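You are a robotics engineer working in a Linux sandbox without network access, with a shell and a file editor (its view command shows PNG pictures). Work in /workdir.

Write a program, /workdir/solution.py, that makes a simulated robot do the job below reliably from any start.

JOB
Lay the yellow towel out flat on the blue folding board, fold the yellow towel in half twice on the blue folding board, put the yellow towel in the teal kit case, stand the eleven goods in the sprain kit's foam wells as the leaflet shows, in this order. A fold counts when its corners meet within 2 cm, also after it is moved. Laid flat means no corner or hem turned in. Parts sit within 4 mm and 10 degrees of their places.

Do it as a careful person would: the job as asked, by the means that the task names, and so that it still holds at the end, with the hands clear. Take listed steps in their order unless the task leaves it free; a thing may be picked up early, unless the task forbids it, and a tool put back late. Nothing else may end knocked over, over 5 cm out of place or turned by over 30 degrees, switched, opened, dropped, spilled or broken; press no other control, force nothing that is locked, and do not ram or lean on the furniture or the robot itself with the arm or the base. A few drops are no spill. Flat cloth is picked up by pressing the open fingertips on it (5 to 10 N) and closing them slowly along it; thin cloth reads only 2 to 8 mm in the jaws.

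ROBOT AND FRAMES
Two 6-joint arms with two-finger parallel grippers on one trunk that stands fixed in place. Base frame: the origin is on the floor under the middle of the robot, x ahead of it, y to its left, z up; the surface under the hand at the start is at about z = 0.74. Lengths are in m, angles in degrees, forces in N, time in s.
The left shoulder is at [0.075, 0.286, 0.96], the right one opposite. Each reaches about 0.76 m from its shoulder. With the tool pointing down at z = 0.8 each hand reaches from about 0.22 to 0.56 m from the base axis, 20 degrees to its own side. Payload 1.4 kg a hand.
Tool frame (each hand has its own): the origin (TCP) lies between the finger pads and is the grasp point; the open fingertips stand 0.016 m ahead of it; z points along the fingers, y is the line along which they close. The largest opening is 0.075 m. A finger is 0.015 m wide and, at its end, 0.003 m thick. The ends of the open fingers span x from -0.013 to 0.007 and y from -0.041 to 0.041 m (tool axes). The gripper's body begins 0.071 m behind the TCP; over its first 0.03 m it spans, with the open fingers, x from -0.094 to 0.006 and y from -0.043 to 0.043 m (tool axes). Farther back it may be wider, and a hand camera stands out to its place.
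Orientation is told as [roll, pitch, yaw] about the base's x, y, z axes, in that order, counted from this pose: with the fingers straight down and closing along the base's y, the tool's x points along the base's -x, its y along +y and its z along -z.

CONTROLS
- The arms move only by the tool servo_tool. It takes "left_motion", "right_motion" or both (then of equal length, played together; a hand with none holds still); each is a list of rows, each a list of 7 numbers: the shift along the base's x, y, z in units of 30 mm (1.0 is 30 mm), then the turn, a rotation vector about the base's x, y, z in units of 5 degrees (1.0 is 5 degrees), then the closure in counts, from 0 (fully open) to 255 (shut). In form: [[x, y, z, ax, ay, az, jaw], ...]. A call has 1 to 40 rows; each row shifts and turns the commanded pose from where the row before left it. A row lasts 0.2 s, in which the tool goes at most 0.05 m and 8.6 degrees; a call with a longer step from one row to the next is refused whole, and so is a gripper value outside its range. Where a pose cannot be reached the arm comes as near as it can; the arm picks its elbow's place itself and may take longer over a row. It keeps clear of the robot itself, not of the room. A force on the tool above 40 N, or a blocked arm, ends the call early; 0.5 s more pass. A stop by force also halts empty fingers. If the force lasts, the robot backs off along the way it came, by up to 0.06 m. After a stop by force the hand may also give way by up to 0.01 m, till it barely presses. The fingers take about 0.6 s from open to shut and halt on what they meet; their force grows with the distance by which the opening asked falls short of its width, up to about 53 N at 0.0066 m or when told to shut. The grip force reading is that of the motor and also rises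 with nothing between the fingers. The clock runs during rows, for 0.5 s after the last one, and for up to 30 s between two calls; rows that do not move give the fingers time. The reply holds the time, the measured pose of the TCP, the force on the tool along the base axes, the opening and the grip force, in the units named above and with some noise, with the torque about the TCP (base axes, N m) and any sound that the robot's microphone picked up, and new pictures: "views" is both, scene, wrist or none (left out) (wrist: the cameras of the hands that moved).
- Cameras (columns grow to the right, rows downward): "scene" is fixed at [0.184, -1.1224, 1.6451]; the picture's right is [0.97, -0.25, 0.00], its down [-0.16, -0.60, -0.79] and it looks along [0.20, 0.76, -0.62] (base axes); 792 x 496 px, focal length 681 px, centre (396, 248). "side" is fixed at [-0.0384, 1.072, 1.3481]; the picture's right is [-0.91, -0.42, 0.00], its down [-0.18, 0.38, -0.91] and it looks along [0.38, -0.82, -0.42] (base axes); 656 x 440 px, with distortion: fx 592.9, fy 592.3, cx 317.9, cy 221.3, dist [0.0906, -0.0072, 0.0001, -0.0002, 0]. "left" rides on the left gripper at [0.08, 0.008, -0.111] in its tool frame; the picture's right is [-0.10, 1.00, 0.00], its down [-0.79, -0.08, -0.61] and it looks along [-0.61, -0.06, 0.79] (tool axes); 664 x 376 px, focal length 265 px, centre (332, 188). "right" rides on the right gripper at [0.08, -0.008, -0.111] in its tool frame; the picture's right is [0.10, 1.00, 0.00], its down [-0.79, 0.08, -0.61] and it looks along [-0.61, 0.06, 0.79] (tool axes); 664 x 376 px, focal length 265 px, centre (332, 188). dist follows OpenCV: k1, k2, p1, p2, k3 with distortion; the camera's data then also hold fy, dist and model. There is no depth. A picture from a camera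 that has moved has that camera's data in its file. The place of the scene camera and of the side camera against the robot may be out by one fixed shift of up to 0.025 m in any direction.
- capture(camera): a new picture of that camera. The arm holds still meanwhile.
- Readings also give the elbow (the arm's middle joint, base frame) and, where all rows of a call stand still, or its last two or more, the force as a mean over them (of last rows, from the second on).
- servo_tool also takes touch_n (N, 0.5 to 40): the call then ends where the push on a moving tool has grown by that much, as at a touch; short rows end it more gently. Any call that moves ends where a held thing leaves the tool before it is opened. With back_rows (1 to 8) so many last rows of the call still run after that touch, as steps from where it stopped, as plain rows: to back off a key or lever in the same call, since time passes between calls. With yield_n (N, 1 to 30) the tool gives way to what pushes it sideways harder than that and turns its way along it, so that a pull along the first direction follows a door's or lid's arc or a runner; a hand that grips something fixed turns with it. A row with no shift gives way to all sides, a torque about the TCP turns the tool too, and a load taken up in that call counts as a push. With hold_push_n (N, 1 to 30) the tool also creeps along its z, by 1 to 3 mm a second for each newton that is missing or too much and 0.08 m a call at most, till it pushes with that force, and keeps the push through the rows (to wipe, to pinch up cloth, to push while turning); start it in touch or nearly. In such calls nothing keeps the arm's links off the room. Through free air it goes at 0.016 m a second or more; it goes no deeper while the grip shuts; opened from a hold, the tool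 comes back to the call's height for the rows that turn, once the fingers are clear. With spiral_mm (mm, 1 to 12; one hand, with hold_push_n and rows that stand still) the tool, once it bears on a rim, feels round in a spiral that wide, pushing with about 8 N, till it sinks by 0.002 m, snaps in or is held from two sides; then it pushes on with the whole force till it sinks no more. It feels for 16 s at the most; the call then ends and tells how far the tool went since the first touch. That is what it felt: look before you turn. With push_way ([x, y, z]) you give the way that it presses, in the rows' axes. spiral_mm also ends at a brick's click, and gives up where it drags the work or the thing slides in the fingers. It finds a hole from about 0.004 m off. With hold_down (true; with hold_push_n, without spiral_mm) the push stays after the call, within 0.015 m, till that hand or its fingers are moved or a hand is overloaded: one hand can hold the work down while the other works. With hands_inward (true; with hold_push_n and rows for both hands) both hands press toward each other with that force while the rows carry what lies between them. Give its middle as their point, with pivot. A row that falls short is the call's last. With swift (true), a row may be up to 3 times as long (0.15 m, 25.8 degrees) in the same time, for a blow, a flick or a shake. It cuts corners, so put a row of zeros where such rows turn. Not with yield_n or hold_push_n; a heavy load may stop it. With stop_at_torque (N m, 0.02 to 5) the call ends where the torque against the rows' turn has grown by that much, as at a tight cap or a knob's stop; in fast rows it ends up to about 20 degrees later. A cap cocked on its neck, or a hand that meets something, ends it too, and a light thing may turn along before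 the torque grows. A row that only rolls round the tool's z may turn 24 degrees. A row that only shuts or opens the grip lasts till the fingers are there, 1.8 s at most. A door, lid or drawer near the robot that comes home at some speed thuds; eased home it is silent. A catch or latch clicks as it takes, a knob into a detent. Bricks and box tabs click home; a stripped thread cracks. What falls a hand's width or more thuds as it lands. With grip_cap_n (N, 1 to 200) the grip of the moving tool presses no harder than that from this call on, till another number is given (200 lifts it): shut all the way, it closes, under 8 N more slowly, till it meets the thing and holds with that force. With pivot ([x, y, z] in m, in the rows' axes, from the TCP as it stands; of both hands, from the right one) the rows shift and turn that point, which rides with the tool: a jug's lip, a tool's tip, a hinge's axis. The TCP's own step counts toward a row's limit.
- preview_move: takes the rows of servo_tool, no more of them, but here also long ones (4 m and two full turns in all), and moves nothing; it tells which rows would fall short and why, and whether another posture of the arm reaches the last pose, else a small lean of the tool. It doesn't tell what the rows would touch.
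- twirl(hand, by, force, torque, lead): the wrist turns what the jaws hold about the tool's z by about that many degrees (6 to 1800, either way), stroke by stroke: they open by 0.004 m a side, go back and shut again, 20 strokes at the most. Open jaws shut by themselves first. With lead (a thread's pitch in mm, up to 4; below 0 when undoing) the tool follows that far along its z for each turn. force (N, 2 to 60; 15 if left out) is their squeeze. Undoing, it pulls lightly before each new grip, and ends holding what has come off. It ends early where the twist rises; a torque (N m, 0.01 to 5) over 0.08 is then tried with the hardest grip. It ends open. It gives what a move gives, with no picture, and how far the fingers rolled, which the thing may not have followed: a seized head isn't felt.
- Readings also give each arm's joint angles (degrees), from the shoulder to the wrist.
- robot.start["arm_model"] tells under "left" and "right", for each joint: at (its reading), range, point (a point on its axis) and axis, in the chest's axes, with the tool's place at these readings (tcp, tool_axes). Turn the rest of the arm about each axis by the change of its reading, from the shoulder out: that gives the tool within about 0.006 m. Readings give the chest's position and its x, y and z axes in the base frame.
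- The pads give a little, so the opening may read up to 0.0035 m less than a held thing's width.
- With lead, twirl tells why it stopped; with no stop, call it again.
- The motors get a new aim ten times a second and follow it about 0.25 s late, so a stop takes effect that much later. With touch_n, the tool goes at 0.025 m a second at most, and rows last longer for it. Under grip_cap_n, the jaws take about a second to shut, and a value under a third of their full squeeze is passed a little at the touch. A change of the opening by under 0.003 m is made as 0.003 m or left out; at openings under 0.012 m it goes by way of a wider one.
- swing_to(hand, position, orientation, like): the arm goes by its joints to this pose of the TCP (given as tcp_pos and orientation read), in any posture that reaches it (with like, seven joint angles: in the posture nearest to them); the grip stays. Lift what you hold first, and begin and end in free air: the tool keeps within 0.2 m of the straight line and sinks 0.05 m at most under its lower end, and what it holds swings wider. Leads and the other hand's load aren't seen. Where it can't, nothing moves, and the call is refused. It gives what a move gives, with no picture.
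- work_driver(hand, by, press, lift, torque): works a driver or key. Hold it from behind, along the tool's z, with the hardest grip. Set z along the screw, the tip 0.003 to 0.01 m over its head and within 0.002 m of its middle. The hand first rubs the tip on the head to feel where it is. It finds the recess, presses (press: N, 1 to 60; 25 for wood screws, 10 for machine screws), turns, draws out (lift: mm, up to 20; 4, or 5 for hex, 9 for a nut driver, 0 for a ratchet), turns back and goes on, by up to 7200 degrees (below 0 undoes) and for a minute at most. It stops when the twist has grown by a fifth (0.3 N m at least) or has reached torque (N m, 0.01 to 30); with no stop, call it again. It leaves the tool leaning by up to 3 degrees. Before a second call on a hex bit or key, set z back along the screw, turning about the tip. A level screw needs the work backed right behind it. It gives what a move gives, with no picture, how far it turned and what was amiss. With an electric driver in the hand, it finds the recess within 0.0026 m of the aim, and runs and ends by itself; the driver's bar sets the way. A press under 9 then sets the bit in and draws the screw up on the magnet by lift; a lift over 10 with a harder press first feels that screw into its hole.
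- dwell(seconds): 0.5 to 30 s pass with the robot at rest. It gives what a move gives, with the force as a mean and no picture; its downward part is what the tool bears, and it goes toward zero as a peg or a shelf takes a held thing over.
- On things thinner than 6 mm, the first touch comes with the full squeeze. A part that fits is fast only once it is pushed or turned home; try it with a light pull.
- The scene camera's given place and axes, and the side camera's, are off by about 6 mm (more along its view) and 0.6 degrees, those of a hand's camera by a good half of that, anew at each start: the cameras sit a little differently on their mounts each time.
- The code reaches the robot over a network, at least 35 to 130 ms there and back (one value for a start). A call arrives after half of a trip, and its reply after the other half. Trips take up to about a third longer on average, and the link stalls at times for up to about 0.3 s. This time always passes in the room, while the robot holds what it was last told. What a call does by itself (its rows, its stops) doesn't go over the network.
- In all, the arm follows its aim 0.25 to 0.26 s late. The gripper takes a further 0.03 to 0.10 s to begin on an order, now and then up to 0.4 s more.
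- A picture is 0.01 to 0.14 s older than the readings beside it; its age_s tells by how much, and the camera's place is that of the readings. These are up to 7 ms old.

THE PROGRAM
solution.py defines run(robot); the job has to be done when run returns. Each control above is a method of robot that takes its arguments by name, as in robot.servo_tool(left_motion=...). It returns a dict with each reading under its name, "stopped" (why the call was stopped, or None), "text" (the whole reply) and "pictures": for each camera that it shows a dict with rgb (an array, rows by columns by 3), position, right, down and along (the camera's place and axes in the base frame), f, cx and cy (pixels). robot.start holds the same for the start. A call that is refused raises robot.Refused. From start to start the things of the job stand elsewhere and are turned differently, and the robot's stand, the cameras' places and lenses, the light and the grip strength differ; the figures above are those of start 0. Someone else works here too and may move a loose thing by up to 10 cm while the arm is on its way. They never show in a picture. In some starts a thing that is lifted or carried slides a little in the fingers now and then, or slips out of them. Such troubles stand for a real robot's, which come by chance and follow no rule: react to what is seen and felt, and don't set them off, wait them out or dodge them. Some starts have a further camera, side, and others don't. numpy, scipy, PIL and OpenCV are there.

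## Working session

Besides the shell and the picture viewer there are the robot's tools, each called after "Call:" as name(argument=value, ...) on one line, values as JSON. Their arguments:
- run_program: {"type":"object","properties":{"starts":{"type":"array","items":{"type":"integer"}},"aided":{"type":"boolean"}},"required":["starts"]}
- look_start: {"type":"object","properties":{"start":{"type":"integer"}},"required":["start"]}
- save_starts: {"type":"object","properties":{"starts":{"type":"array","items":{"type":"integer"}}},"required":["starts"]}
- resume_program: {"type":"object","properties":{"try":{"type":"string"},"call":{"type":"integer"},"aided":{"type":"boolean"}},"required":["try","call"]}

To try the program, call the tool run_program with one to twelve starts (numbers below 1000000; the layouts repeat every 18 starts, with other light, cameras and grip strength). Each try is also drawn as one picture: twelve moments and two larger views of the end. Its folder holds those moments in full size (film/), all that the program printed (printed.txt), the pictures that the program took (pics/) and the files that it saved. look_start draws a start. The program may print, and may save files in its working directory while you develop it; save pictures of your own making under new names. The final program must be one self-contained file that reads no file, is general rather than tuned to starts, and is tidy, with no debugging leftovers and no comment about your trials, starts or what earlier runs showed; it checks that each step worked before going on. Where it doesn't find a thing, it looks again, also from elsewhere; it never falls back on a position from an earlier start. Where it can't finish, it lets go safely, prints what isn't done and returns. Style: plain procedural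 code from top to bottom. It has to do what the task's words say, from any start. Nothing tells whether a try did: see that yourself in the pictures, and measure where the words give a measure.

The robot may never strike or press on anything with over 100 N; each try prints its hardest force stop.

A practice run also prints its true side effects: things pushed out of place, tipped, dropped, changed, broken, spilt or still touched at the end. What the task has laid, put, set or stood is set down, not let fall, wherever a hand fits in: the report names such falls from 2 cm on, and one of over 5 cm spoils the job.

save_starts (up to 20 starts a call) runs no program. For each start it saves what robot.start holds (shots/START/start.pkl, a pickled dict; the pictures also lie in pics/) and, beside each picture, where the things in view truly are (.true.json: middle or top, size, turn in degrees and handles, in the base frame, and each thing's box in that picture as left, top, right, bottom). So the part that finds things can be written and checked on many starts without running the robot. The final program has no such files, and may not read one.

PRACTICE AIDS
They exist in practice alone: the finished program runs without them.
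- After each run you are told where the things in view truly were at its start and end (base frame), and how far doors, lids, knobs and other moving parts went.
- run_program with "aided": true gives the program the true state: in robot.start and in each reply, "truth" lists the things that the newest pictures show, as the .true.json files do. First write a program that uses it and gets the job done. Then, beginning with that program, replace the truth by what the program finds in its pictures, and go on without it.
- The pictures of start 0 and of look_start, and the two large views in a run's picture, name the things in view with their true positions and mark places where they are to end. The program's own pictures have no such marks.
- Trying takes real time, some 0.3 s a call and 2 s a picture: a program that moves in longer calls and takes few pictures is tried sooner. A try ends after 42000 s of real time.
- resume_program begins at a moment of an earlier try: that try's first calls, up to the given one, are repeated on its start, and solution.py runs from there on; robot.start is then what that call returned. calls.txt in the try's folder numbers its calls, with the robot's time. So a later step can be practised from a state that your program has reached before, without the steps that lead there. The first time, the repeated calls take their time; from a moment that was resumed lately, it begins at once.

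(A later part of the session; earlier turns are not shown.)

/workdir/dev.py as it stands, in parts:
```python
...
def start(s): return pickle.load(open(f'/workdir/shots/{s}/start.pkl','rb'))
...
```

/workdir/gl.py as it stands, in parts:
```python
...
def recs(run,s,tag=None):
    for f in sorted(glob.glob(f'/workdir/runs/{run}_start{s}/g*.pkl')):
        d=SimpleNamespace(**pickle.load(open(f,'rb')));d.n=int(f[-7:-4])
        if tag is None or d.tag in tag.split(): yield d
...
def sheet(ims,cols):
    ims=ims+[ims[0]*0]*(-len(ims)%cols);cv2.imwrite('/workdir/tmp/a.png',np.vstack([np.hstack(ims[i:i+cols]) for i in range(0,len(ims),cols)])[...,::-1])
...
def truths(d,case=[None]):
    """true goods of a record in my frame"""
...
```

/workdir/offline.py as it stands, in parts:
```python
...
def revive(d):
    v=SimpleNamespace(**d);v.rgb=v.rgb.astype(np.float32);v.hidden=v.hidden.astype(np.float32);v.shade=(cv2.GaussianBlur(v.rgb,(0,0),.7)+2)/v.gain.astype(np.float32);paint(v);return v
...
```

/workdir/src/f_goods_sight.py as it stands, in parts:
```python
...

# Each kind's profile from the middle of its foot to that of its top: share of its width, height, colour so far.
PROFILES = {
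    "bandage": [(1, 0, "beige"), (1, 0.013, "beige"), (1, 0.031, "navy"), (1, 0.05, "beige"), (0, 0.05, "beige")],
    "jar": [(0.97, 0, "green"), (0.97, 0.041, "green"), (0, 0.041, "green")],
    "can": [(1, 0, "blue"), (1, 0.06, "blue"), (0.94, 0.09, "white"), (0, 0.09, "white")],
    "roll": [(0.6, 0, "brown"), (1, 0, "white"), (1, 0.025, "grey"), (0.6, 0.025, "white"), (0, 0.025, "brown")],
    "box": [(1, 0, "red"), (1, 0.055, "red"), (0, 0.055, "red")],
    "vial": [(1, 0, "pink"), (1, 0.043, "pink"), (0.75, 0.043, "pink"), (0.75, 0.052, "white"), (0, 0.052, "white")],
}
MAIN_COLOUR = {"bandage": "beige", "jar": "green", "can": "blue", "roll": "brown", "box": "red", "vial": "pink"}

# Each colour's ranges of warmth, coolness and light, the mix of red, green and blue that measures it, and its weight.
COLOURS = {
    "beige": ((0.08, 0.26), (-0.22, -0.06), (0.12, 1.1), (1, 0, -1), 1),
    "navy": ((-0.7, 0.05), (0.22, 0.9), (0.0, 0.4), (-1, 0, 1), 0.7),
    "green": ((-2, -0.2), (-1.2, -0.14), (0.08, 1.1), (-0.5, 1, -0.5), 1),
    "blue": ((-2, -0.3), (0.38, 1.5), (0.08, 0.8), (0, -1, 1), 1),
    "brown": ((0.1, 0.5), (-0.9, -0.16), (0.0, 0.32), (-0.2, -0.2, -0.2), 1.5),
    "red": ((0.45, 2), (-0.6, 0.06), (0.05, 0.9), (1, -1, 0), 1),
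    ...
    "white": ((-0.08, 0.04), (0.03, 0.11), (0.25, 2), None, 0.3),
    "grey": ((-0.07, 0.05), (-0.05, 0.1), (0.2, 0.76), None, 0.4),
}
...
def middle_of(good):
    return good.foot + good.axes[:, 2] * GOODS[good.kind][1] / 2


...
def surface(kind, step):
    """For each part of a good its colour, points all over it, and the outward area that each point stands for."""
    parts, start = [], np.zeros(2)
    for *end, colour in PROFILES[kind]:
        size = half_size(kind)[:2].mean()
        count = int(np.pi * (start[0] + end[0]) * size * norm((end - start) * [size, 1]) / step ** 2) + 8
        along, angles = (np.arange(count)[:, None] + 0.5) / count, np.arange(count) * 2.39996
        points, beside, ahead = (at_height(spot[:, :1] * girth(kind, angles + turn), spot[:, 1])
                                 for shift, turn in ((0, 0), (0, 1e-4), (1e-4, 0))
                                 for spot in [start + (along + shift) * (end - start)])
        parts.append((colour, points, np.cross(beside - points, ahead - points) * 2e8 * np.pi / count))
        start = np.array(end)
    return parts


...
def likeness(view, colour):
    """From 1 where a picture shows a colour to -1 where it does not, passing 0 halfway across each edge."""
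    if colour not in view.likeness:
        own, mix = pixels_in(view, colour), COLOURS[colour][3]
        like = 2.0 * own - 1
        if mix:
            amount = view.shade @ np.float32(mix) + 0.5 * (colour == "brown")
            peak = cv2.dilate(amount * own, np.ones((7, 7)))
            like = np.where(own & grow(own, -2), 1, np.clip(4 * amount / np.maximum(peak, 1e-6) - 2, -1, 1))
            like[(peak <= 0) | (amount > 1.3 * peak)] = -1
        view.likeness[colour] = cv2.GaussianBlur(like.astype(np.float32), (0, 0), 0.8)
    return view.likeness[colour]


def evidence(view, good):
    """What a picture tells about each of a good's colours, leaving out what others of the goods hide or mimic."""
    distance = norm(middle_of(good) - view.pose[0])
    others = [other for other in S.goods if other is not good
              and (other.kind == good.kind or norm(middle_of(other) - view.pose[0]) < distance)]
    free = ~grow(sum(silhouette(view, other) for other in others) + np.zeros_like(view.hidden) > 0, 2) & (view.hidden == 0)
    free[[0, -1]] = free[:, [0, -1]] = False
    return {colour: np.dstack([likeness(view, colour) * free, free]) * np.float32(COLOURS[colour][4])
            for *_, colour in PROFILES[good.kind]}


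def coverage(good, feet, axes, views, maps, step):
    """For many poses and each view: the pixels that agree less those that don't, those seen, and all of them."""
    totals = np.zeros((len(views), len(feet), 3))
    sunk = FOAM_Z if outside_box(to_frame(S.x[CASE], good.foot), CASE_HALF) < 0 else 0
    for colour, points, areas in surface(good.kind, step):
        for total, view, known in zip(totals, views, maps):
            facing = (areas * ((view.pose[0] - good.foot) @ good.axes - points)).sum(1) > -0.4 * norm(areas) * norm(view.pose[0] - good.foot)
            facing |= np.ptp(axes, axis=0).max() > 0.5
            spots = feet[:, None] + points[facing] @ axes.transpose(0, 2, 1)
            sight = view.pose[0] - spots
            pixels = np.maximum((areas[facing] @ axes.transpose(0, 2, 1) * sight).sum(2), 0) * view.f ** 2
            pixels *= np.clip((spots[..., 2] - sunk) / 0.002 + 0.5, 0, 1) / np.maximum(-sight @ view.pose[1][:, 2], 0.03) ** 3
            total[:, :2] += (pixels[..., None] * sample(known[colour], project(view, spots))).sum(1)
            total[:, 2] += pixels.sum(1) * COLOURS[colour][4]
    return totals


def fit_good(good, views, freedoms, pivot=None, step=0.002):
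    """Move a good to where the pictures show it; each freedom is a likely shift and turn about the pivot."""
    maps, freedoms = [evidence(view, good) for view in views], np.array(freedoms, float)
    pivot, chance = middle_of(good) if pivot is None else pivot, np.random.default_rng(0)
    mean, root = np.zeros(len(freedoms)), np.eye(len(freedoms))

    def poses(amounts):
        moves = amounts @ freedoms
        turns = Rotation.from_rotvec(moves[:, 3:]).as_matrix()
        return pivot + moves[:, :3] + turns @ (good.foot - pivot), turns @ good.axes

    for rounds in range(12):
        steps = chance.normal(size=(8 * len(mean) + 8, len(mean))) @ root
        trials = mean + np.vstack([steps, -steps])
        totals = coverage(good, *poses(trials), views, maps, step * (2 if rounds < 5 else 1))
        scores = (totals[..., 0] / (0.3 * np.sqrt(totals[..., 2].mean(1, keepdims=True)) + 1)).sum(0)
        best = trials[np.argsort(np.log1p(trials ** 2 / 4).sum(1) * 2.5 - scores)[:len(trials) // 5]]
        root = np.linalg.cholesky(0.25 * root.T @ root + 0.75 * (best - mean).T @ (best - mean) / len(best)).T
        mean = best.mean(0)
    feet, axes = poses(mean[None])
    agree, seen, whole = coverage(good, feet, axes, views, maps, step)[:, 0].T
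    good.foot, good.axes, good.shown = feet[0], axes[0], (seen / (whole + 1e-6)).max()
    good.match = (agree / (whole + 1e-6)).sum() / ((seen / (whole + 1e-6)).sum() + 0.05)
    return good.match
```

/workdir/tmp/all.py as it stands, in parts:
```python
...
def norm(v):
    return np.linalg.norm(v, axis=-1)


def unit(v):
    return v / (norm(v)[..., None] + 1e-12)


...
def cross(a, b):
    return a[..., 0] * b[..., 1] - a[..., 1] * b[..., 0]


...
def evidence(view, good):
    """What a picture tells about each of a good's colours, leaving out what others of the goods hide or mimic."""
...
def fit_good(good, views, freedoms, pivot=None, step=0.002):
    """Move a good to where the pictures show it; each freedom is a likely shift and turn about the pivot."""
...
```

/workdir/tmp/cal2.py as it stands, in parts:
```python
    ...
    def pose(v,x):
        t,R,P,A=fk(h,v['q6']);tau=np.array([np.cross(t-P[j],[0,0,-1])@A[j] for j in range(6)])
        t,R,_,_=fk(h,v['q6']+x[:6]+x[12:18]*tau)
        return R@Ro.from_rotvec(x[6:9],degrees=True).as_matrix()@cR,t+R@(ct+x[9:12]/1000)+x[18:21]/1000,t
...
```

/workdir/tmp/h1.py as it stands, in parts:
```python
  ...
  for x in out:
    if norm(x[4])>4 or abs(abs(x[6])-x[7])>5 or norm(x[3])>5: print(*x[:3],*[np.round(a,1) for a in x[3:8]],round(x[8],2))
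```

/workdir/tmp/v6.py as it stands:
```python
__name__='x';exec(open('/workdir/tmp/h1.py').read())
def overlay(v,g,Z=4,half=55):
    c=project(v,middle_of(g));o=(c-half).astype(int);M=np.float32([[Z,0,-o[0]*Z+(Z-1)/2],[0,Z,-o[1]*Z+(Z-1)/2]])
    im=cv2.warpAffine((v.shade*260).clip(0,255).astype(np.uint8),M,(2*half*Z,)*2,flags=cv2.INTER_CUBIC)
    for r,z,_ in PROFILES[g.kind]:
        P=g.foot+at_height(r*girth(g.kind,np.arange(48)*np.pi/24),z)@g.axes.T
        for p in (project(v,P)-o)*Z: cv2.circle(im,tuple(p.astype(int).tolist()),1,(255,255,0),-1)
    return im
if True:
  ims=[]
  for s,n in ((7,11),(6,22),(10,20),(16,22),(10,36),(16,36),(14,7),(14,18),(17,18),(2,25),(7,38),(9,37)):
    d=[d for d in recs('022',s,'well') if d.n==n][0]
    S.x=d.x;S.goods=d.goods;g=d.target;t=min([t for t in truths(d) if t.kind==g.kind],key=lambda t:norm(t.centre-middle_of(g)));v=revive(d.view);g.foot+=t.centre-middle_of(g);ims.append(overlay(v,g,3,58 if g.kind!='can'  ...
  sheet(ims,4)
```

View /workdir/tmp/a.png

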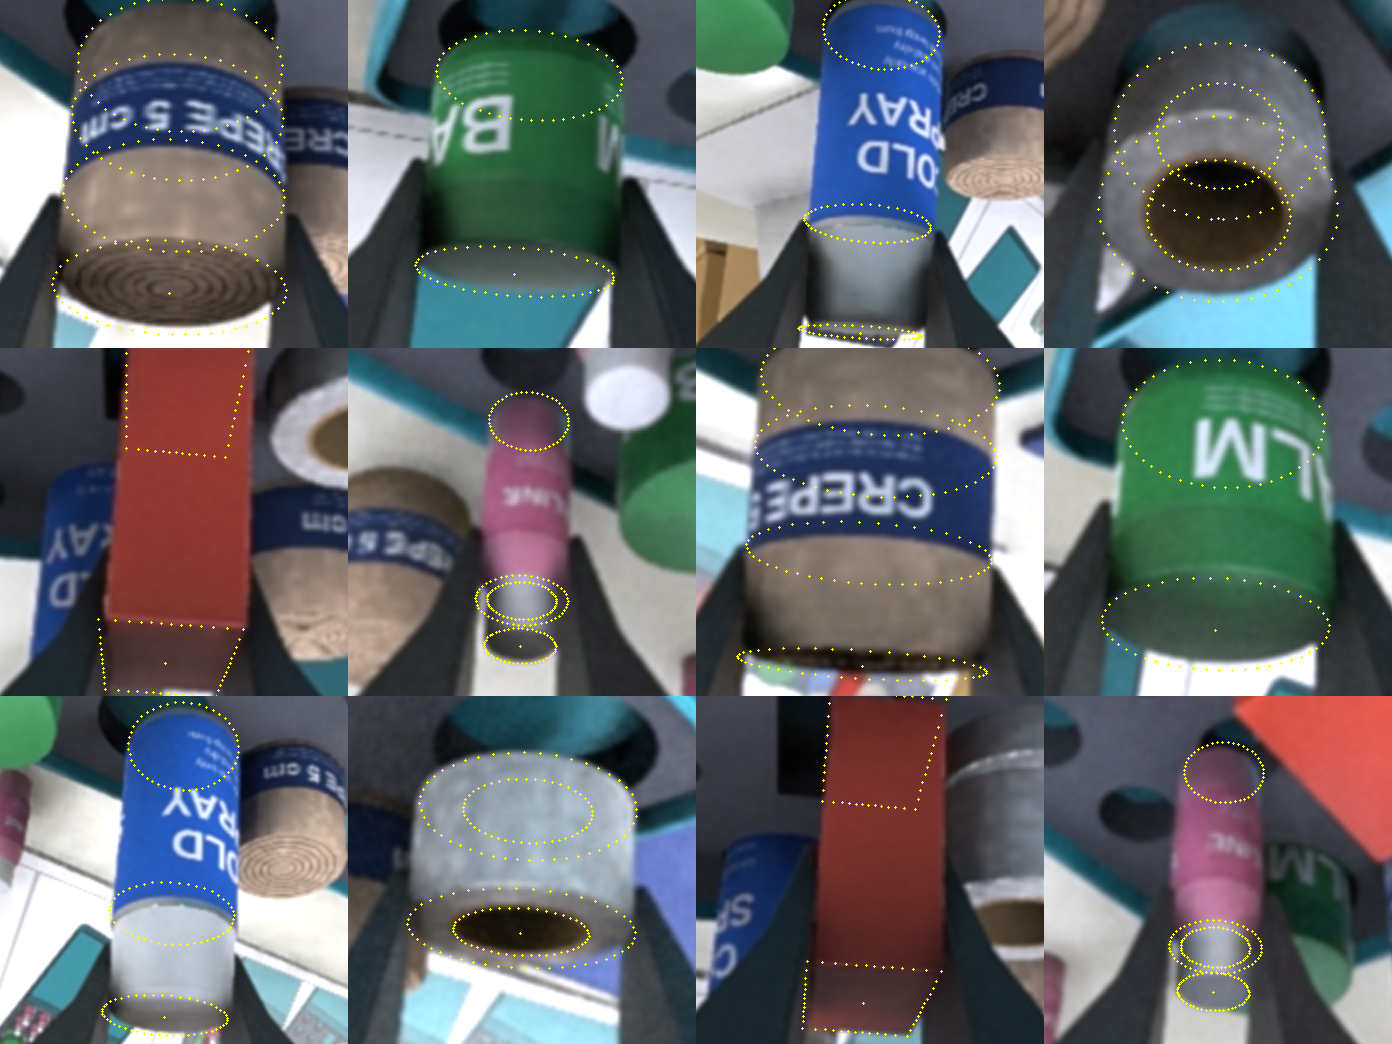

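```bash
cd /workdir && python3 - <<'E'
s=open('/workdir/src/f_goods_sight.py').read()
a=s.index("# Each kind's profile");b=s.index('MAIN_COLOUR')
s=s[:a]+'''# Each kind's profile from the middle of its foot to that of its top: share of its width, height, colour so far.
PROFILES = {
    "bandage": [(0.9, 0, "beige"), (0.99, 0.003, "beige"), (0.99, 0.0135, "beige"), (1.01, 0.0315, "navy"),
                (0.98, 0.048, "beige"), (0.9, 0.05, "beige"), (0, 0.05, "beige")],
    "jar": [(0.9, 0.001, "green"), (0.98, 0.003, "green"), (0.98, 0.04, "green"), (0, 0.041, "green")],
    "can": [(0.98, 0.002, "white"), (1, 0.0625, "blue"), (0.93, 0.088, "white"), (0, 0.09, "white")],
    "roll": [(0.6, 0, "brown"), (0.98, 0, "white"), (0.98, 0.025, "grey"), (0.6, 0.025, "white"), (0, 0.025, "brown")],
    "box": [(0.98, 0, "red"), (0.98, 0.055, "red"), (0, 0.055, "red")],
    "vial": [(0.85, 0.001, "pink"), (1, 0.012, "pink"), (0.98, 0.034, "pink"), (0.8, 0.043, "pink"),
             (0.68, 0.052, "white"), (0, 0.052, "white")],
}
'''+s[b:]
s=s.replace('''        parts.append((colour, points, np.cross(beside - points, ahead - points) * 2e8 * np.pi / count))
''','''        weight = COLOURS[colour][4] * (0.3 if start[0] * end[0] == 0 and colour != "brown" else 1)
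        parts.append((colour, points, weight * np.cross(beside - points, ahead - points) * 2e8 * np.pi / count))
''')
s=s.replace('''np.dstack([likeness(view, colour) * free, free]) * np.float32(COLOURS[colour][4])
            for *_, colour in PROFILES[good.kind]}''','''np.dstack([likeness(view, colour) * free, free]) for *_, colour in PROFILES[good.kind]}''')
s=s.replace("pixels.sum(1) * COLOURS[colour][4]","pixels.sum(1)")
open('/workdir/src/f_goods_sight.py','w').write(s)
E
sed -i 's/if norm(x\[4\])>4 or abs(abs(x\[6\])-x\[7\])>5 or norm(x\[3\])>5/if norm(x[4])>5 or abs(abs(x[6])-x[7])>7/' tmp/h1.py; python3 tmp/h1.py
```

```text
0.09684018960735141
bandage 31 kin [1.3 0.2 1.6] [1.9 1.9 1.6] fit [-0.3  0.2  0.7] [1.5 0.7 1.1] ray [-0.5  0.2  0.4] [1.9 0.7 0.7] tilt 4.7 1.1 match [0.6  0.78] 0.66
jar 14 kin [ 0.2 -0.   0.6] [1.3 1.5 0.5] fit [-7.7 -0.7  7.3] [0.8 0.7 2.1] ray [-10.6  -0.7   1.8] [1.4 0.7 0.8] tilt 22.0 6.0 match [0.63 0.7 ] 0.86
can 16 kin [0.8 0.5 0.7] [1.2 1.4 1.3] fit [-1.5  0.   2.2] [0.9 0.5 0.6] ray [-2.5  0.   0.9] [1.3 0.5 0.6] tilt 0.3 0.5 match [0.45 0.74] 0.92
roll 36 kin [1.  0.6 0.8] [1.5 1.4 1.1] fit [-0.6 -0.4  1. ] [3.1 0.9 2.5] ray [-1.4 -0.4  0.7] [4.6 0.9 0.5] tilt -3.7 2.3 match [0.09 0.46] 0.04
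box 16 kin [1.  0.  0.4] [1.  1.2 1. ] fit [ 0.9 -0.1  0.7] [4.1 0.4 2.9] ray [ 0.8 -0.1  1.2] [4.  0.4 2.3] tilt 10.5 13.0 match [0.66 0.86] 0.72
vial 36 kin [0.3 0.2 0.4] [1.4 1.1 0.7] fit [-1.  -0.1 -0.7] [1.3 0.4 1.1] ray [-0.4 -0.1 -1.1] [1.7 0.4 0.5] tilt 0.3 0.9 match [0.39 0.8 ] 0.09
can 0 22 [-8.7  0.9 -7.1] [ 13.1   0.  -15.9] [19.3  0.  -7.3] -18.6 37 0.45
box 0 31 [1.4 1.5 2.2] [-2.  -0.   5.2] [-4.8 -0.   2.8] 23.4 0 0.86
jar 2 17 [ 4.1 -1.   2.4] [-8.8 -0.5  6.9] [-11.1  -0.5   1.7] 16.9 1 0.63
roll 2 25 [-1.1  1.5  2.9] [ 0.8 -1.2 -0. ] [ 0.6 -1.2  0.3] -7.1 0 0.09
box 2 36 [ 1.7 -0.5  1.4] [-2.3 -1.3  2.1] [-3.1 -1.3  0.7] 10.7 1 0.89
bandage 3 7 [-4.9  3.6  2.6] [-7.  0.  5.] [-8.5  0.   1.3] 1.5 1 0.77
jar 3 11 [-0.4 -1.9  2. ] [-7.8 -1.9  9. ] [-11.7  -1.9   2.3] 26.1 0 0.73
roll 3 19 [-0.4  1.   2.6] [-3.8  0.3  3.3] [-5.   0.3  0.4] -6.4 0 0.57
roll 3 23 [ 3.4 -2.7  2.4] [-4.2 -0.7  6.6] [-7.8 -0.7  0.8] -2.5 1 0.74
box 3 27 [1.1 1.7 1.9] [-2.5 -0.4  7.3] [-6.6 -0.4  3.9] 25.7 1 0.86
jar 4 13 [-2.2  1.1  0.5] [-8.  -0.3  8.5] [-11.4  -0.3   2.4] 24.0 1 0.71
jar 4 15 [ 0.8 -0.2  0.9] [-8.1 -1.3  9. ] [-11.9  -1.3   2.6] 24.0 1 0.71
jar 4 17 [ 0.4  0.  -0.4] [-8.  -0.8  8.4] [-11.4  -0.8   2.2] 24.3 1 0.72
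roll 4 27 [ 2.1 -0.8  0.8] [-3.  -0.6  4. ] [-4.9 -0.6  1.6] -4.8 0 0.71
box 4 30 [ 1.1 -1.   0.2] [ 7.3 -0.   1.7] [ 0.7 -0.   7.5] 22.6 0 0.69
box 4 32 [ 1.3 -0.3 -2.5] [ 9.  -2.  -0.2] [ 2.7 -2.   8.5] 23.0 0 0.66
box 4 34 [-2.1  1.1 -0.4] [ 9.1  0.1 -1.8] [4.5 0.1 8. ] 22.1 2 0.67
jar 6 20 [0.1 0.3 0.3] [ 1.6  0.6 -3.4] [ 2.7  0.6 -2.6] 7.8 0 0.68
jar 6 22 [ 0.7 -0.1  0.2] [ 1.8  0.2 -4.1] [ 3.1  0.2 -3.1] 9.5 1 0.69
roll 6 30 [ 2.1 -0.4  0.7] [ 4.9 -2.  -0.8] [ 4.7 -2.   1.2] -4.2 2 0.45
roll 6 36 [0.1 1.1 0.3] [ 0.4 -0.1  0.3] [ 0.3 -0.1  0.4] -8.4 1 0.36
roll 6 38 [ 1.1 -2.2  1.1] [ 4.6 -3.3  0.3] [ 3.9 -3.3  2.2] -9.4 1 0.27
jar 7 15 [-0.9  1.9  0.3] [-6.4 -1.6  7.7] [-9.8 -1.6  2.2] 26.0 1 0.74
roll 7 32 [ 1.4  2.9 -6.2] [ 3.1  1.7 -5.4] [6.3 1.7 0.8] 3.3 6 0.32
jar 9 17 [-0.1 -0.1 -0. ] [-7.5 -0.1  8.1] [-10.8  -0.1   2. ] 28.1 1 0.7
roll 9 25 [ 2.6 -0.5  2.5] [-4.  -0.8  4.7] [-6.1 -0.8  1.3] -3.9 1 0.44
bandage 10 10 [ 1.8 -0.6  1.6] [ 2.4  0.5 -1.7] [ 2.6  0.5 -1.3] 9.0 1 0.6
jar 10 15 [0.7 2.1 0.9] [-4.   0.6  1.7] [-4.3  0.6 -0.2] 15.5 0 0.72
box 10 36 [2.1 1.  1.2] [ 1.2  0.6 -0.8] [ 1.4  0.6 -0.2] 10.1 0 0.87
jar 14 18 [-2.2 -0.1 -0.9] [-7.5 -0.9  5.6] [-9.4 -0.9  0.8] 20.7 1 0.7
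roll 14 24 [5.5 1.7 0.5] [ 4.9 -0.9 -1.5] [ 5.1 -0.9  0.7] -6.3 1 0.16
box 14 35 [3.  0.7 0.5] [ 3.8 -0.3 -1.6] [ 4.  -0.3  0.9] 10.2 1 0.75
jar 16 13 [1.9 1.4 0.9] [-8.3 -0.6  6.5] [-10.4  -0.6   1.6] 18.9 1 0.7
roll 16 19 [1.  2.1 0.6] [-3.6 -0.2  3.8] [-5.1 -0.2  1.1] -5.6 0 0.41
roll 16 22 [-0.9 -1.3  1.1] [-3.7  0.   6.1] [-7.1  0.   0.7] -3.8 1 0.74
roll 16 24 [ 1.8  1.5 -0.1] [-2.5  0.5  5.5] [-5.9  0.5  1.2] -2.5 1 0.7
roll 16 26 [0.6 1.  0.2] [-2.9  0.2  6.2] [-6.7  0.2  1.3] -2.4 2 0.66
box 16 30 [ 0.5 -0.2  0.5] [-1.2  0.3  2.4] [-2.3  0.3  1.3] 8.0 1 0.83
jar 17 14 [-1.7  1.4  0.7] [-8.  -0.8  7.8] [-11.   -0.8   1.9] 23.4 1 0.7
box 17 36 [0.3 1.3 0.5] [-2.8 -0.6  4.6] [-5.  -0.6  2.1] 21.7 1 0.85
box 17 39 [0.6 0.2 0.2] [-1.8 -0.5  3.5] [-3.6 -0.5  1.7] 20.1 2 0.86
```

```bash
cd /workdir && python3 - <<'E'
s=open('/workdir/src/f_goods_sight.py').read()
s=s.replace('''        weight = COLOURS[colour][4] * (0.3 if start[0] * end[0] == 0 and colour != "brown" else 1)
        parts.append((colour, points, weight * np.cross(beside - points, ahead - points) * 2e8 * np.pi / count))
''','''        areas = np.cross(beside - points, ahead - points) * 2e8 * np.pi / count
        parts.append((colour, points, areas * COLOURS[colour][4]))
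''')
s=s.replace('''        view.likeness[colour] = cv2.GaussianBlur(like.astype(np.float32), (0, 0), 0.8)
''','''        like, haze = (cv2.GaussianBlur(like.astype(np.float32), (0, 0), blur) for blur in (0.8, 3))
        view.likeness[colour] = np.dstack([like, np.ones_like(like), like - haze])
''')
s=s.replace("np.dstack([likeness(view, colour) * free, free])","likeness(view, colour) * free[..., None]")
s=s.replace("np.zeros((len(views), len(feet), 3))","np.zeros((len(views), len(feet), 4))").replace("total[:, :2] +=","total[:, :3] +=").replace("total[:, 2] += pixels","total[:, 3] += pixels")
s=s.replace('''        scores = (totals[..., 0] / (0.3 * np.sqrt(totals[..., 2].mean(1, keepdims=True)) + 1)).sum(0)
''','''        scores = totals[..., :3] @ ([1, 0, 0.5] if rounds < 3 else [TUNE[0], 0, 2])
        scores = (scores / (TUNE[1] * np.sqrt(totals[..., 3].mean(1, keepdims=True)) + 1)).sum(0)
''').replace("agree, seen, whole =","agree, seen, _, whole =").replace("step=0.002","step=0.0012").replace("rounds < 5","rounds < 6")
s+="\nTUNE=[0.1,0.2]\n"
open('/workdir/src/f_goods_sight.py','w').write(s)
E
python3 tmp/h1.py
```

```text
0.22319118768576807
bandage 31 kin [1.3 0.2 1.6] [1.9 1.9 1.6] fit [ 0.9  0.2 -0.2] [1.  0.5 0.7] ray [0.9 0.2 0.1] [1.1 0.5 0.5] tilt 4.9 1.8 match [0.55 0.78] 0.67
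jar 14 kin [ 0.2 -0.   0.6] [1.3 1.5 0.5] fit [-1.5  0.3  0.1] [0.8 0.4 0.5] ray [-1.2  0.3 -1.1] [1.1 0.4 0.4] tilt -0.7 1.0 match [0.6  0.76] 0.89
can 16 kin [0.8 0.5 0.7] [1.2 1.4 1.3] fit [-2.4  0.   2.5] [1.  0.6 1.1] ray [-3.2  0.   1.1] [1.3 0.6 0.8] tilt -0.3 0.5 match [0.53 0.72] 0.91
roll 36 kin [1.  0.6 0.8] [1.5 1.4 1.1] fit [-4.   0.   2.5] [3.4 0.8 2.7] ray [-5.2  0.   0.6] [4.8 0.8 0.8] tilt -5.0 2.3 match [0.06 0.44] 0.04
box 16 kin [1.  0.  0.4] [1.  1.2 1. ] fit [ 1.   0.1 -1.4] [0.5 0.5 0.7] ray [ 1.4  0.1 -0.5] [0.8 0.5 0.5] tilt 0.7 1.4 match [0.73 0.88] 0.72
vial 36 kin [0.3 0.2 0.4] [1.4 1.1 0.7] fit [-1.3 -0.1 -0.5] [1.4 0.5 1.5] ray [-0.7 -0.1 -1.2] [2.3 0.5 0.3] tilt -0.0 0.9 match [0.38 0.78] 0.1
jar 0 17 [ 1.3 -2.1  1.4] [ 5.4 -0.5 -6. ] [ 7.1 -0.5 -3.9] 6.2 1 0.7
can 0 22 [-8.7  0.9 -7.1] [ 5.6  0.  -7.2] [ 8.4  0.  -3.5] -30.0 37 0.53
roll 3 19 [-0.4  1.   2.6] [-9.4 -0.2  6.8] [-11.6  -0.2  -0.2] -5.2 0 0.52
roll 3 23 [ 3.4 -2.7  2.4] [-6.3 -0.9  9.4] [-11.3  -0.9   0.9] -8.6 1 0.69
can 4 21 [ 1.1 -1.8 -0.2] [-3.2 -1.3  4.5] [-5.5 -1.3  1.1] 0.1 2 0.75
roll 4 27 [ 2.1 -0.8  0.8] [-3.2 -0.3  4.3] [-5.1 -0.3  1.7] -5.0 0 0.71
jar 6 20 [0.1 0.3 0.3] [ 5.7  1.  -6.5] [ 7.7  1.  -4. ] 10.2 0 0.68
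jar 6 22 [ 0.7 -0.1  0.2] [ 3.4  0.5 -4.8] [ 5.   0.5 -3.2] 3.1 1 0.6
roll 6 28 [-0.4  1.5  2.1] [-2.5  1.1  1.4] [-2.8  1.1  0.3] -7.1 0 0.39
roll 6 30 [ 2.1 -0.4  0.7] [ 4.8 -2.2 -0.6] [ 4.5 -2.2  1.3] -5.6 2 0.44
roll 6 36 [0.1 1.1 0.3] [-7.3  1.4  2.8] [-7.7  1.4 -0.4] -7.0 1 0.32
roll 6 38 [ 1.1 -2.2  1.1] [-5.8 -0.   3.8] [-6.8 -0.   1.1] -7.3 1 0.23
roll 6 40 [-0.3  1.5 -0.4] [-5.7  1.   3. ] [-6.4  1.   0.3] -6.0 1 0.35
roll 7 23 [-0.3  1.3  1.9] [-7.1  0.2  4.4] [-8.3  0.2 -0.2] -4.6 1 0.39
roll 7 29 [ 2.1  1.8 -1.2] [-2.5 -0.3  6.6] [-7.  -0.3  0.7] -3.4 1 0.52
roll 7 32 [ 1.4  2.9 -6.2] [ 2.9  2.  -4.7] [5.6 2.  0.8] 2.9 6 0.31
roll 9 25 [ 2.6 -0.5  2.5] [-7.1 -0.1  6.7] [-9.7 -0.1  1.2] -4.4 1 0.41
roll 10 28 [2.3 1.7 1.5] [-8.4  0.9  4. ] [-9.3  0.9  0.1] -5.8 1 0.29
roll 10 32 [ 0.2  0.3 -0.2] [-5.4  1.1  2.5] [-5.9  1.1 -0. ] -5.3 1 0.36
roll 14 24 [5.5 1.7 0.5] [-4.5  1.4  1.9] [-4.8  1.4 -0.2] -3.3 1 0.1
roll 14 32 [-0.9  1.9  0.5] [-5.7  1.   4.4] [-7.1  1.   0.7] -4.9 1 0.64
roll 16 19 [1.  2.1 0.6] [-6.3 -0.1  5.4] [-8.2 -0.1  0.9] -4.0 0 0.39
roll 16 22 [-0.9 -1.3  1.1] [-4.6  0.   7.3] [-8.6  0.   0.7] -7.8 1 0.71
roll 16 24 [ 1.8  1.5 -0.1] [-5.8 -0.5  9.8] [-11.4  -0.5   1. ] -5.4 1 0.63
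roll 16 26 [0.6 1.  0.2] [-6.2 -0.5 10.8] [-12.4  -0.5   1.3] -7.7 2 0.59
roll 17 22 [ 2.5 -0.2  2.7] [-2.7  0.1  2.5] [-3.5  0.1  1. ] -8.4 0 0.34
roll 17 25 [0.3 0.5 0. ] [-4.4  0.4  3. ] [-5.3  0.4  0.6] -6.1 0 0.42
roll 17 31 [-0.1 -0.1  0.3] [-7.9  0.1  0.5] [-7.7  0.1 -1.7] -3.2 0 0.57
roll 17 33 [0.8 1.1 0.6] [-8.7  0.1  0.8] [-8.5  0.1 -1.7] -2.6 0 0.58
```

```bash
cd /workdir && python3 - <<'E'
s=open('/workdir/tmp/v6.py').read()
open('/workdir/tmp/ov.py','w').write(s[:s.index('if True')])
E
cat > tmp/v7.py <<'E'
exec(open('/workdir/tmp/ov.py').read())
ims=[]
for s,n in ((3,19),(6,36),(16,24),(17,31),(6,20)):
    d=[d for d in recs('022',s,'well') if d.n==n][0]
    S.x=d.x;S.goods=d.goods;g=d.target;v=revive(d.view);a=d.tool[1];fw=unit(np.cross(a[:,1],UP));z=np.zeros(3)
    fit_good(g,[v],[np.r_[.005*UP,z],np.r_[.004*fw,z],np.r_[.002*a[:,1],z],np.r_[z,.05*a[:,1]]],d.tool[0]+a@PAD)
    ims.append(overlay(v,g,3,55));E=evidence(v,g);sh=v.shade
    v.shade=np.dstack([v.warm*2+.5,v.cool*0+.5,v.cool*2+.5]);ims.append(overlay(v,g,3,55))
    for ch in (0,2):
        v.shade=np.dstack([e[...,ch]*.5+.5 for e in E.values()]*3)[...,:3];ims.append(overlay(v,g,3,55))
sheet(ims,4)
E
python3 tmp/v7.py
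```

```text
(no output)
```

View /workdir/tmp/a.png

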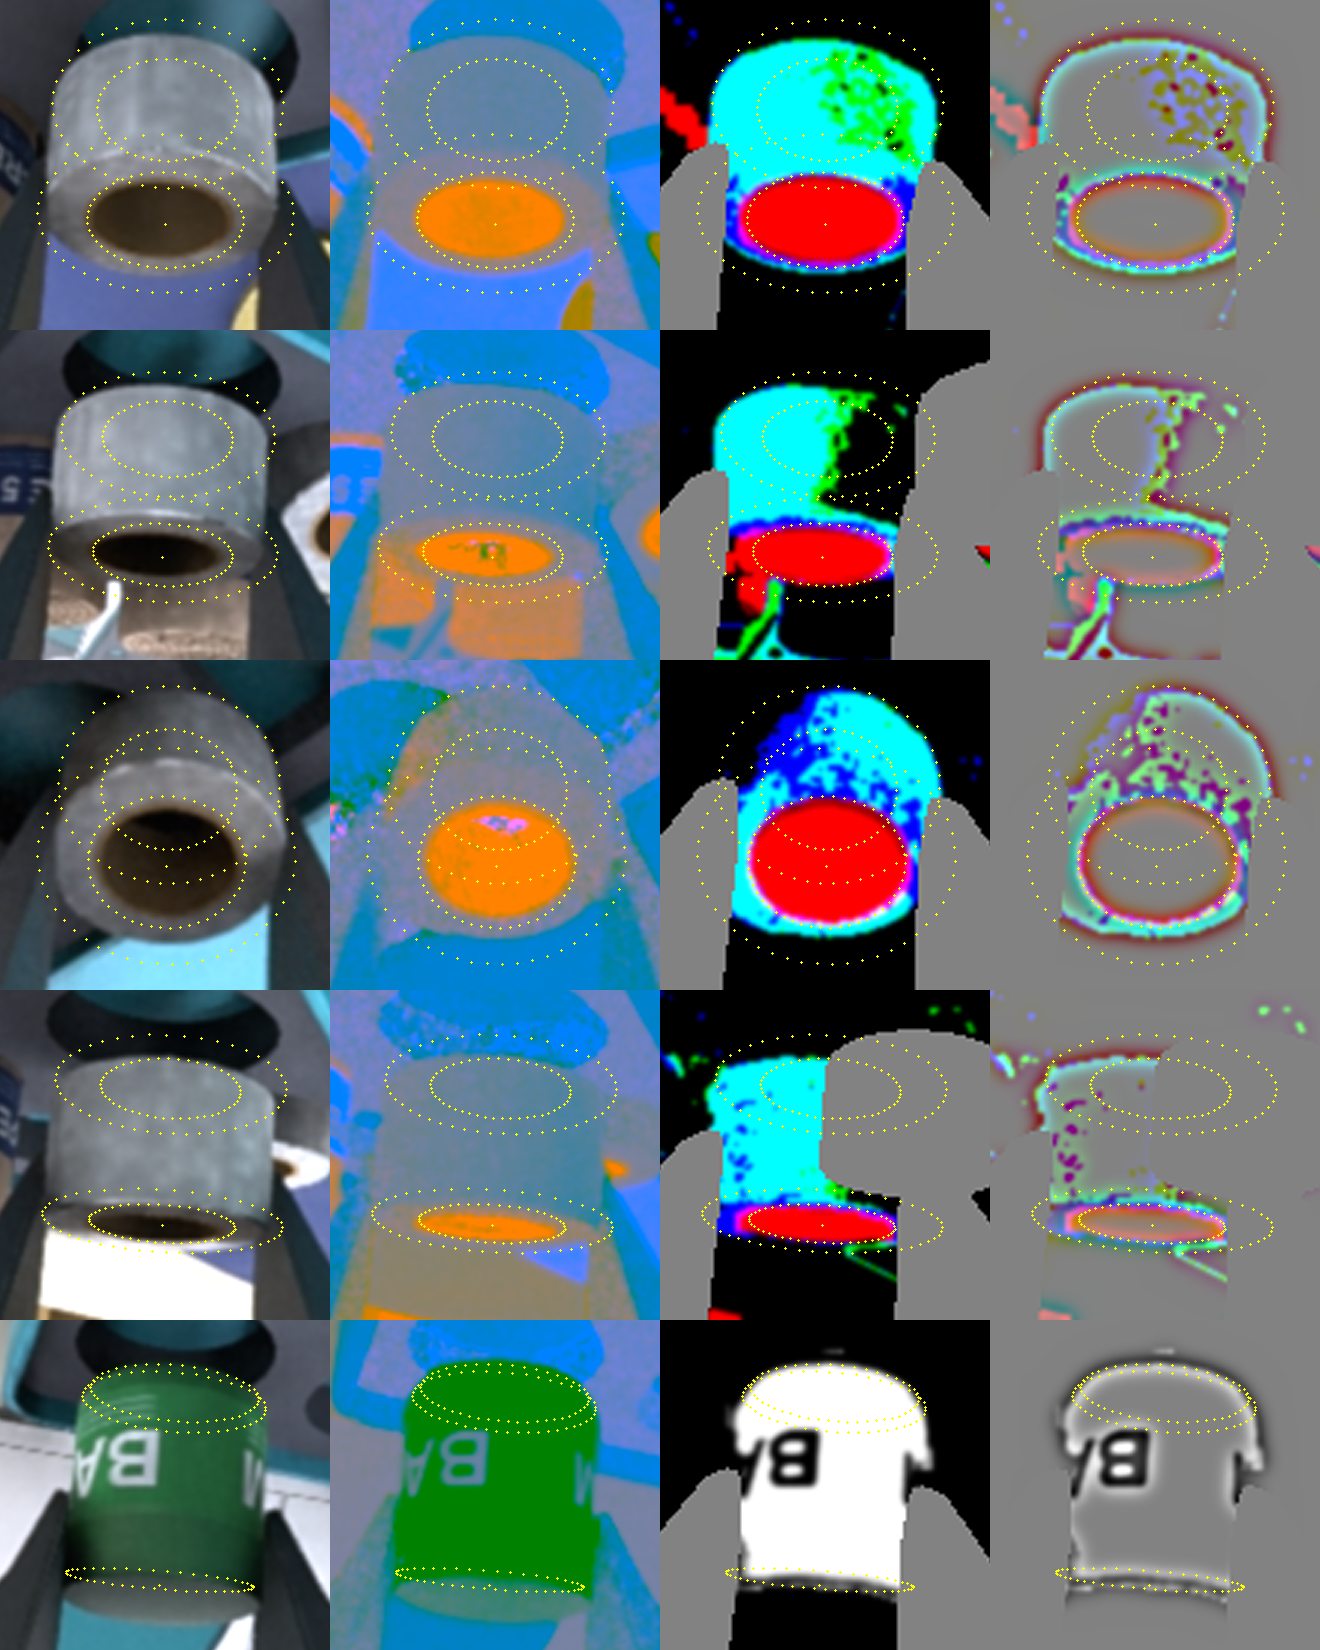

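```bash
cd /workdir && python3 - <<'E'
s=open('/workdir/src/f_goods_sight.py').read()
s=s.replace('"green": ((-2, -0.2), (-1.2, -0.14)','"green": ((-2, -0.07), (-1.2, -0.03)')
s=s.replace('(0.0, 0.32), (-0.2, -0.2, -0.2), 1.5)','(0.0, 0.6), (1, 0, -0.9), 1)').replace(' + 0.5 * (colour == "brown")','')
s=s.replace('"brown": ((0.1, 0.5), (-0.9, -0.16)','"brown": ((0.1, 0.6), (-0.9, -0.18)')
s=s.replace('"grey": ((-0.07, 0.05), (-0.05, 0.1), (0.2, 0.76), None, 0.4)','"grey": ((-0.15, 0.06), (-0.05, 0.115), (0.15, 0.76), None, 0.3)')
open('/workdir/src/f_goods_sight.py','w').write(s)
E
cat > tmp/h2.py <<'E'
exec(open('/workdir/tmp/ov.py').read())
import sys
K=sys.argv[1:];D={k:[] for k in K}
for s in STARTS22:
    seen={}
    for d in recs('022',s,'well'):
        S.x=d.x;S.goods=d.goods;g=d.target;T=[t for t in truths(d) if t.kind==g.kind and norm(t.centre-middle_of(g))<.02]
        if not T or not d.case_seen or g.kind not in K or seen.get(g.kind,0)>1: continue
        t=min(T,key=lambda t:norm(t.centre-middle_of(g)))
        if t.tilt>1: continue
        seen[g.kind]=seen.get(g.kind,0)+1
        v=revive(d.view);a=d.tool[1];ray=unit(t.centre-v.pose[0]);z=np.zeros(3);g.foot=g.foot+t.centre-middle_of(g);up=np.cross(ray,a[:,1]);f0=g.foot.copy()
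        fit_good(g,[v],[np.r_[.001*up,z],np.r_[.001*a[:,1],z]]);D[g.kind].append((g,v,evidence(v,g),up,(g.foot-f0)@up,d.x))
for k in K:
    m=np.median([r[4] for r in D[k]])
    for g,v,e,up,*_ in D[k]: g.foot=g.foot-m*up
    def score():
        surface.cache_clear();t=0
        for g,v,e,up,_,x in D[k]:
            S.x=x;c=coverage(g,g.foot[None],g.axes[None],[v],[e],.0006)[0,0];t+=c[:3]@[TUNE[0],0,2]
        return t/len(D[k])
    Pf=[list(p) for p in PROFILES[k]];PROFILES[k]=Pf;best=score();print(k,len(D[k]),'up bias',round(m*1e3,1),round(best))
    for it in range(5):
        for p in Pf[(k=='roll'):]:
            for j,st in((0,.0002/GOODS[k][0]),(1,.0004)):
                if j==0 and p[0]==0: continue
                for sg in(1,-1):
                    p[j]+=sg*st;sc=score()
                    if sc>best+.3: best=sc;break
                    p[j]-=sg*st
    print(round(best),[(round(p[0],2),round(p[1],4),p[2]) for p in Pf])
E
python3 tmp/h2.py bandage jar can & python3 tmp/h2.py roll box vial; wait
```

```text
roll 21 up bias -0.8 431
609 [(0.6, 0, 'brown'), (1.0, 0.0, 'white'), (1.01, 0.0238, 'grey'), (0.65, 0.025, 'white'), (0, 0.025, 'brown')]
box 13 up bias -0.1 861
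869 [(0.98, 0.0, 'red'), (0.96, 0.0546, 'red'), (0, 0.055, 'red')]
vial 19 up bias -1.2 374
449 [(0.93, 0.0002, 'pink'), (1.05, 0.012, 'pink'), (1.0, 0.034, 'pink'), (0.85, 0.0418, 'pink'), (0.63, 0.0508, 'white'), (0, 0.052, 'white')]
bandage 20 up bias 1.3 1177
1666 [(0.89, 0.0, 'beige'), (0.99, 0.0026, 'beige'), (0.97, 0.0147, 'beige'), (0.96, 0.0335, 'navy'), (0.99, 0.0484, 'beige'), (0.87, 0.048, 'beige'), (0, 0.0492, 'beige')]
jar 13 up bias -0.8 862
963 [(0.93, -0.0002, 'green'), (0.99, 0.0026, 'green'), (0.97, 0.0396, 'green'), (0, 0.041, 'green')]
can 11 up bias 0.5 1237
1358 [(1.03, 0.0032, 'white'), (1.0, 0.0633, 'blue'), (0.88, 0.086, 'white'), (0, 0.088, 'white')]
```

```bash
cd /workdir && python3 - <<'E'
s=open('/workdir/src/f_goods_sight.py').read()
a=s.index("PROFILES = {");b=s.index('MAIN_COLOUR')
s=s[:a]+'''PROFILES = {
    "bandage": [(0.89, 0, "beige"), (0.99, 0.003, "beige"), (0.98, 0.0153, "beige"), (0.98, 0.0342, "navy"),
                (0.98, 0.048, "beige"), (0.88, 0.05, "beige"), (0, 0.05, "beige")],
    "jar": [(0.93, 0, "green"), (0.99, 0.002, "green"), (0.97, 0.0395, "green"), (0, 0.041, "green")],
    "can": [(1.01, 0.0035, "white"), (1.01, 0.0638, "blue"), (0.9, 0.087, "white"), (0, 0.09, "white")],
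    "roll": [(0.65, 0, "brown"), (1, 0, "white"), (1, 0.024, "grey"), (0.65, 0.025, "white"), (0, 0.025, "brown")],
    "box": [(0.98, 0, "red"), (0.97, 0.0548, "red"), (0, 0.055, "red")],
    "vial": [(0.9, 0, "pink"), (1.02, 0.012, "pink"), (1, 0.034, "pink"), (0.85, 0.0415, "pink"),
             (0.64, 0.051, "white"), (0, 0.052, "white")],
}
'''+s[b:]
open('/workdir/src/f_goods_sight.py','w').write(s)
E
sed -i 's/if norm(x\[4\])>5 or abs(abs(x\[6\])-x\[7\])>7/if norm(x[4])>4 or abs(abs(x[6])-x[7])>5/' tmp/h1.py; python3 tmp/h1.py
```

```text
0.21057428609604803
bandage 31 kin [1.3 0.2 1.6] [1.9 1.9 1.6] fit [ 1.   0.1 -1. ] [0.9 0.6 0.4] ray [ 1.3  0.1 -0.6] [1.  0.6 0.5] tilt 0.1 1.5 match [0.64 0.79] 0.67
jar 14 kin [ 0.2 -0.   0.6] [1.3 1.5 0.5] fit [-0.6  0.2  0.2] [0.6 0.3 0.6] ray [-0.7  0.2 -0.1] [0.6 0.3 0.3] tilt -0.5 0.6 match [0.7  0.77] 0.9
can 16 kin [0.8 0.5 0.7] [1.2 1.4 1.3] fit [ 0.3  0.1 -0.6] [0.8 0.5 0.8] ray [ 0.7  0.1 -0.5] [0.9 0.5 0.5] tilt 0.7 0.5 match [0.53 0.73] 0.92
roll 36 kin [1.  0.6 0.8] [1.5 1.4 1.1] fit [-0.4 -0.1  0.7] [0.7 0.5 0.5] ray [-0.6 -0.1  0.3] [0.7 0.5 0.5] tilt -2.9 2.4 match [0.36 0.65] 0.05
box 16 kin [1.  0.  0.4] [1.  1.2 1. ] fit [ 0.5  0.1 -1.1] [0.4 0.5 0.8] ray [ 1.   0.1 -0.2] [0.8 0.5 0.6] tilt 0.6 0.8 match [0.73 0.89] 0.72
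vial 36 kin [0.3 0.2 0.4] [1.4 1.1 0.7] fit [-0.1 -0.   0.3] [1.4 0.4 1.3] ray [-0.3 -0.   0. ] [1.8 0.4 0.3] tilt 0.4 1.1 match [0.39 0.77] 0.1
can 0 22 [-8.7  0.9 -7.1] [ 6.   0.1 -7.6] [ 8.9  0.1 -3.6] -31.0 37 0.53
roll 7 32 [ 1.4  2.9 -6.2] [ 2.7  1.8 -4.3] [5.2 1.8 0.8] 3.1 6 0.36
roll 7 34 [-0.5  0.1  1.9] [-1.1  1.   0.7] [-1.   1.  -0.8] -0.3 6 0.63
vial 14 38 [-1.8  0.8  0.4] [-2.5 -0.4  3.2] [-4.  -0.4  1. ] -0.8 2 0.69
roll 17 31 [-0.1 -0.1  0.3] [ 1.4 -1.  -0.4] [ 1.4 -1.  -0. ] -5.3 0 0.59
roll 17 33 [0.8 1.1 0.6] [ 1.4 -0.9 -0.3] [ 1.4 -0.9  0.1] -5.1 0 0.61
```

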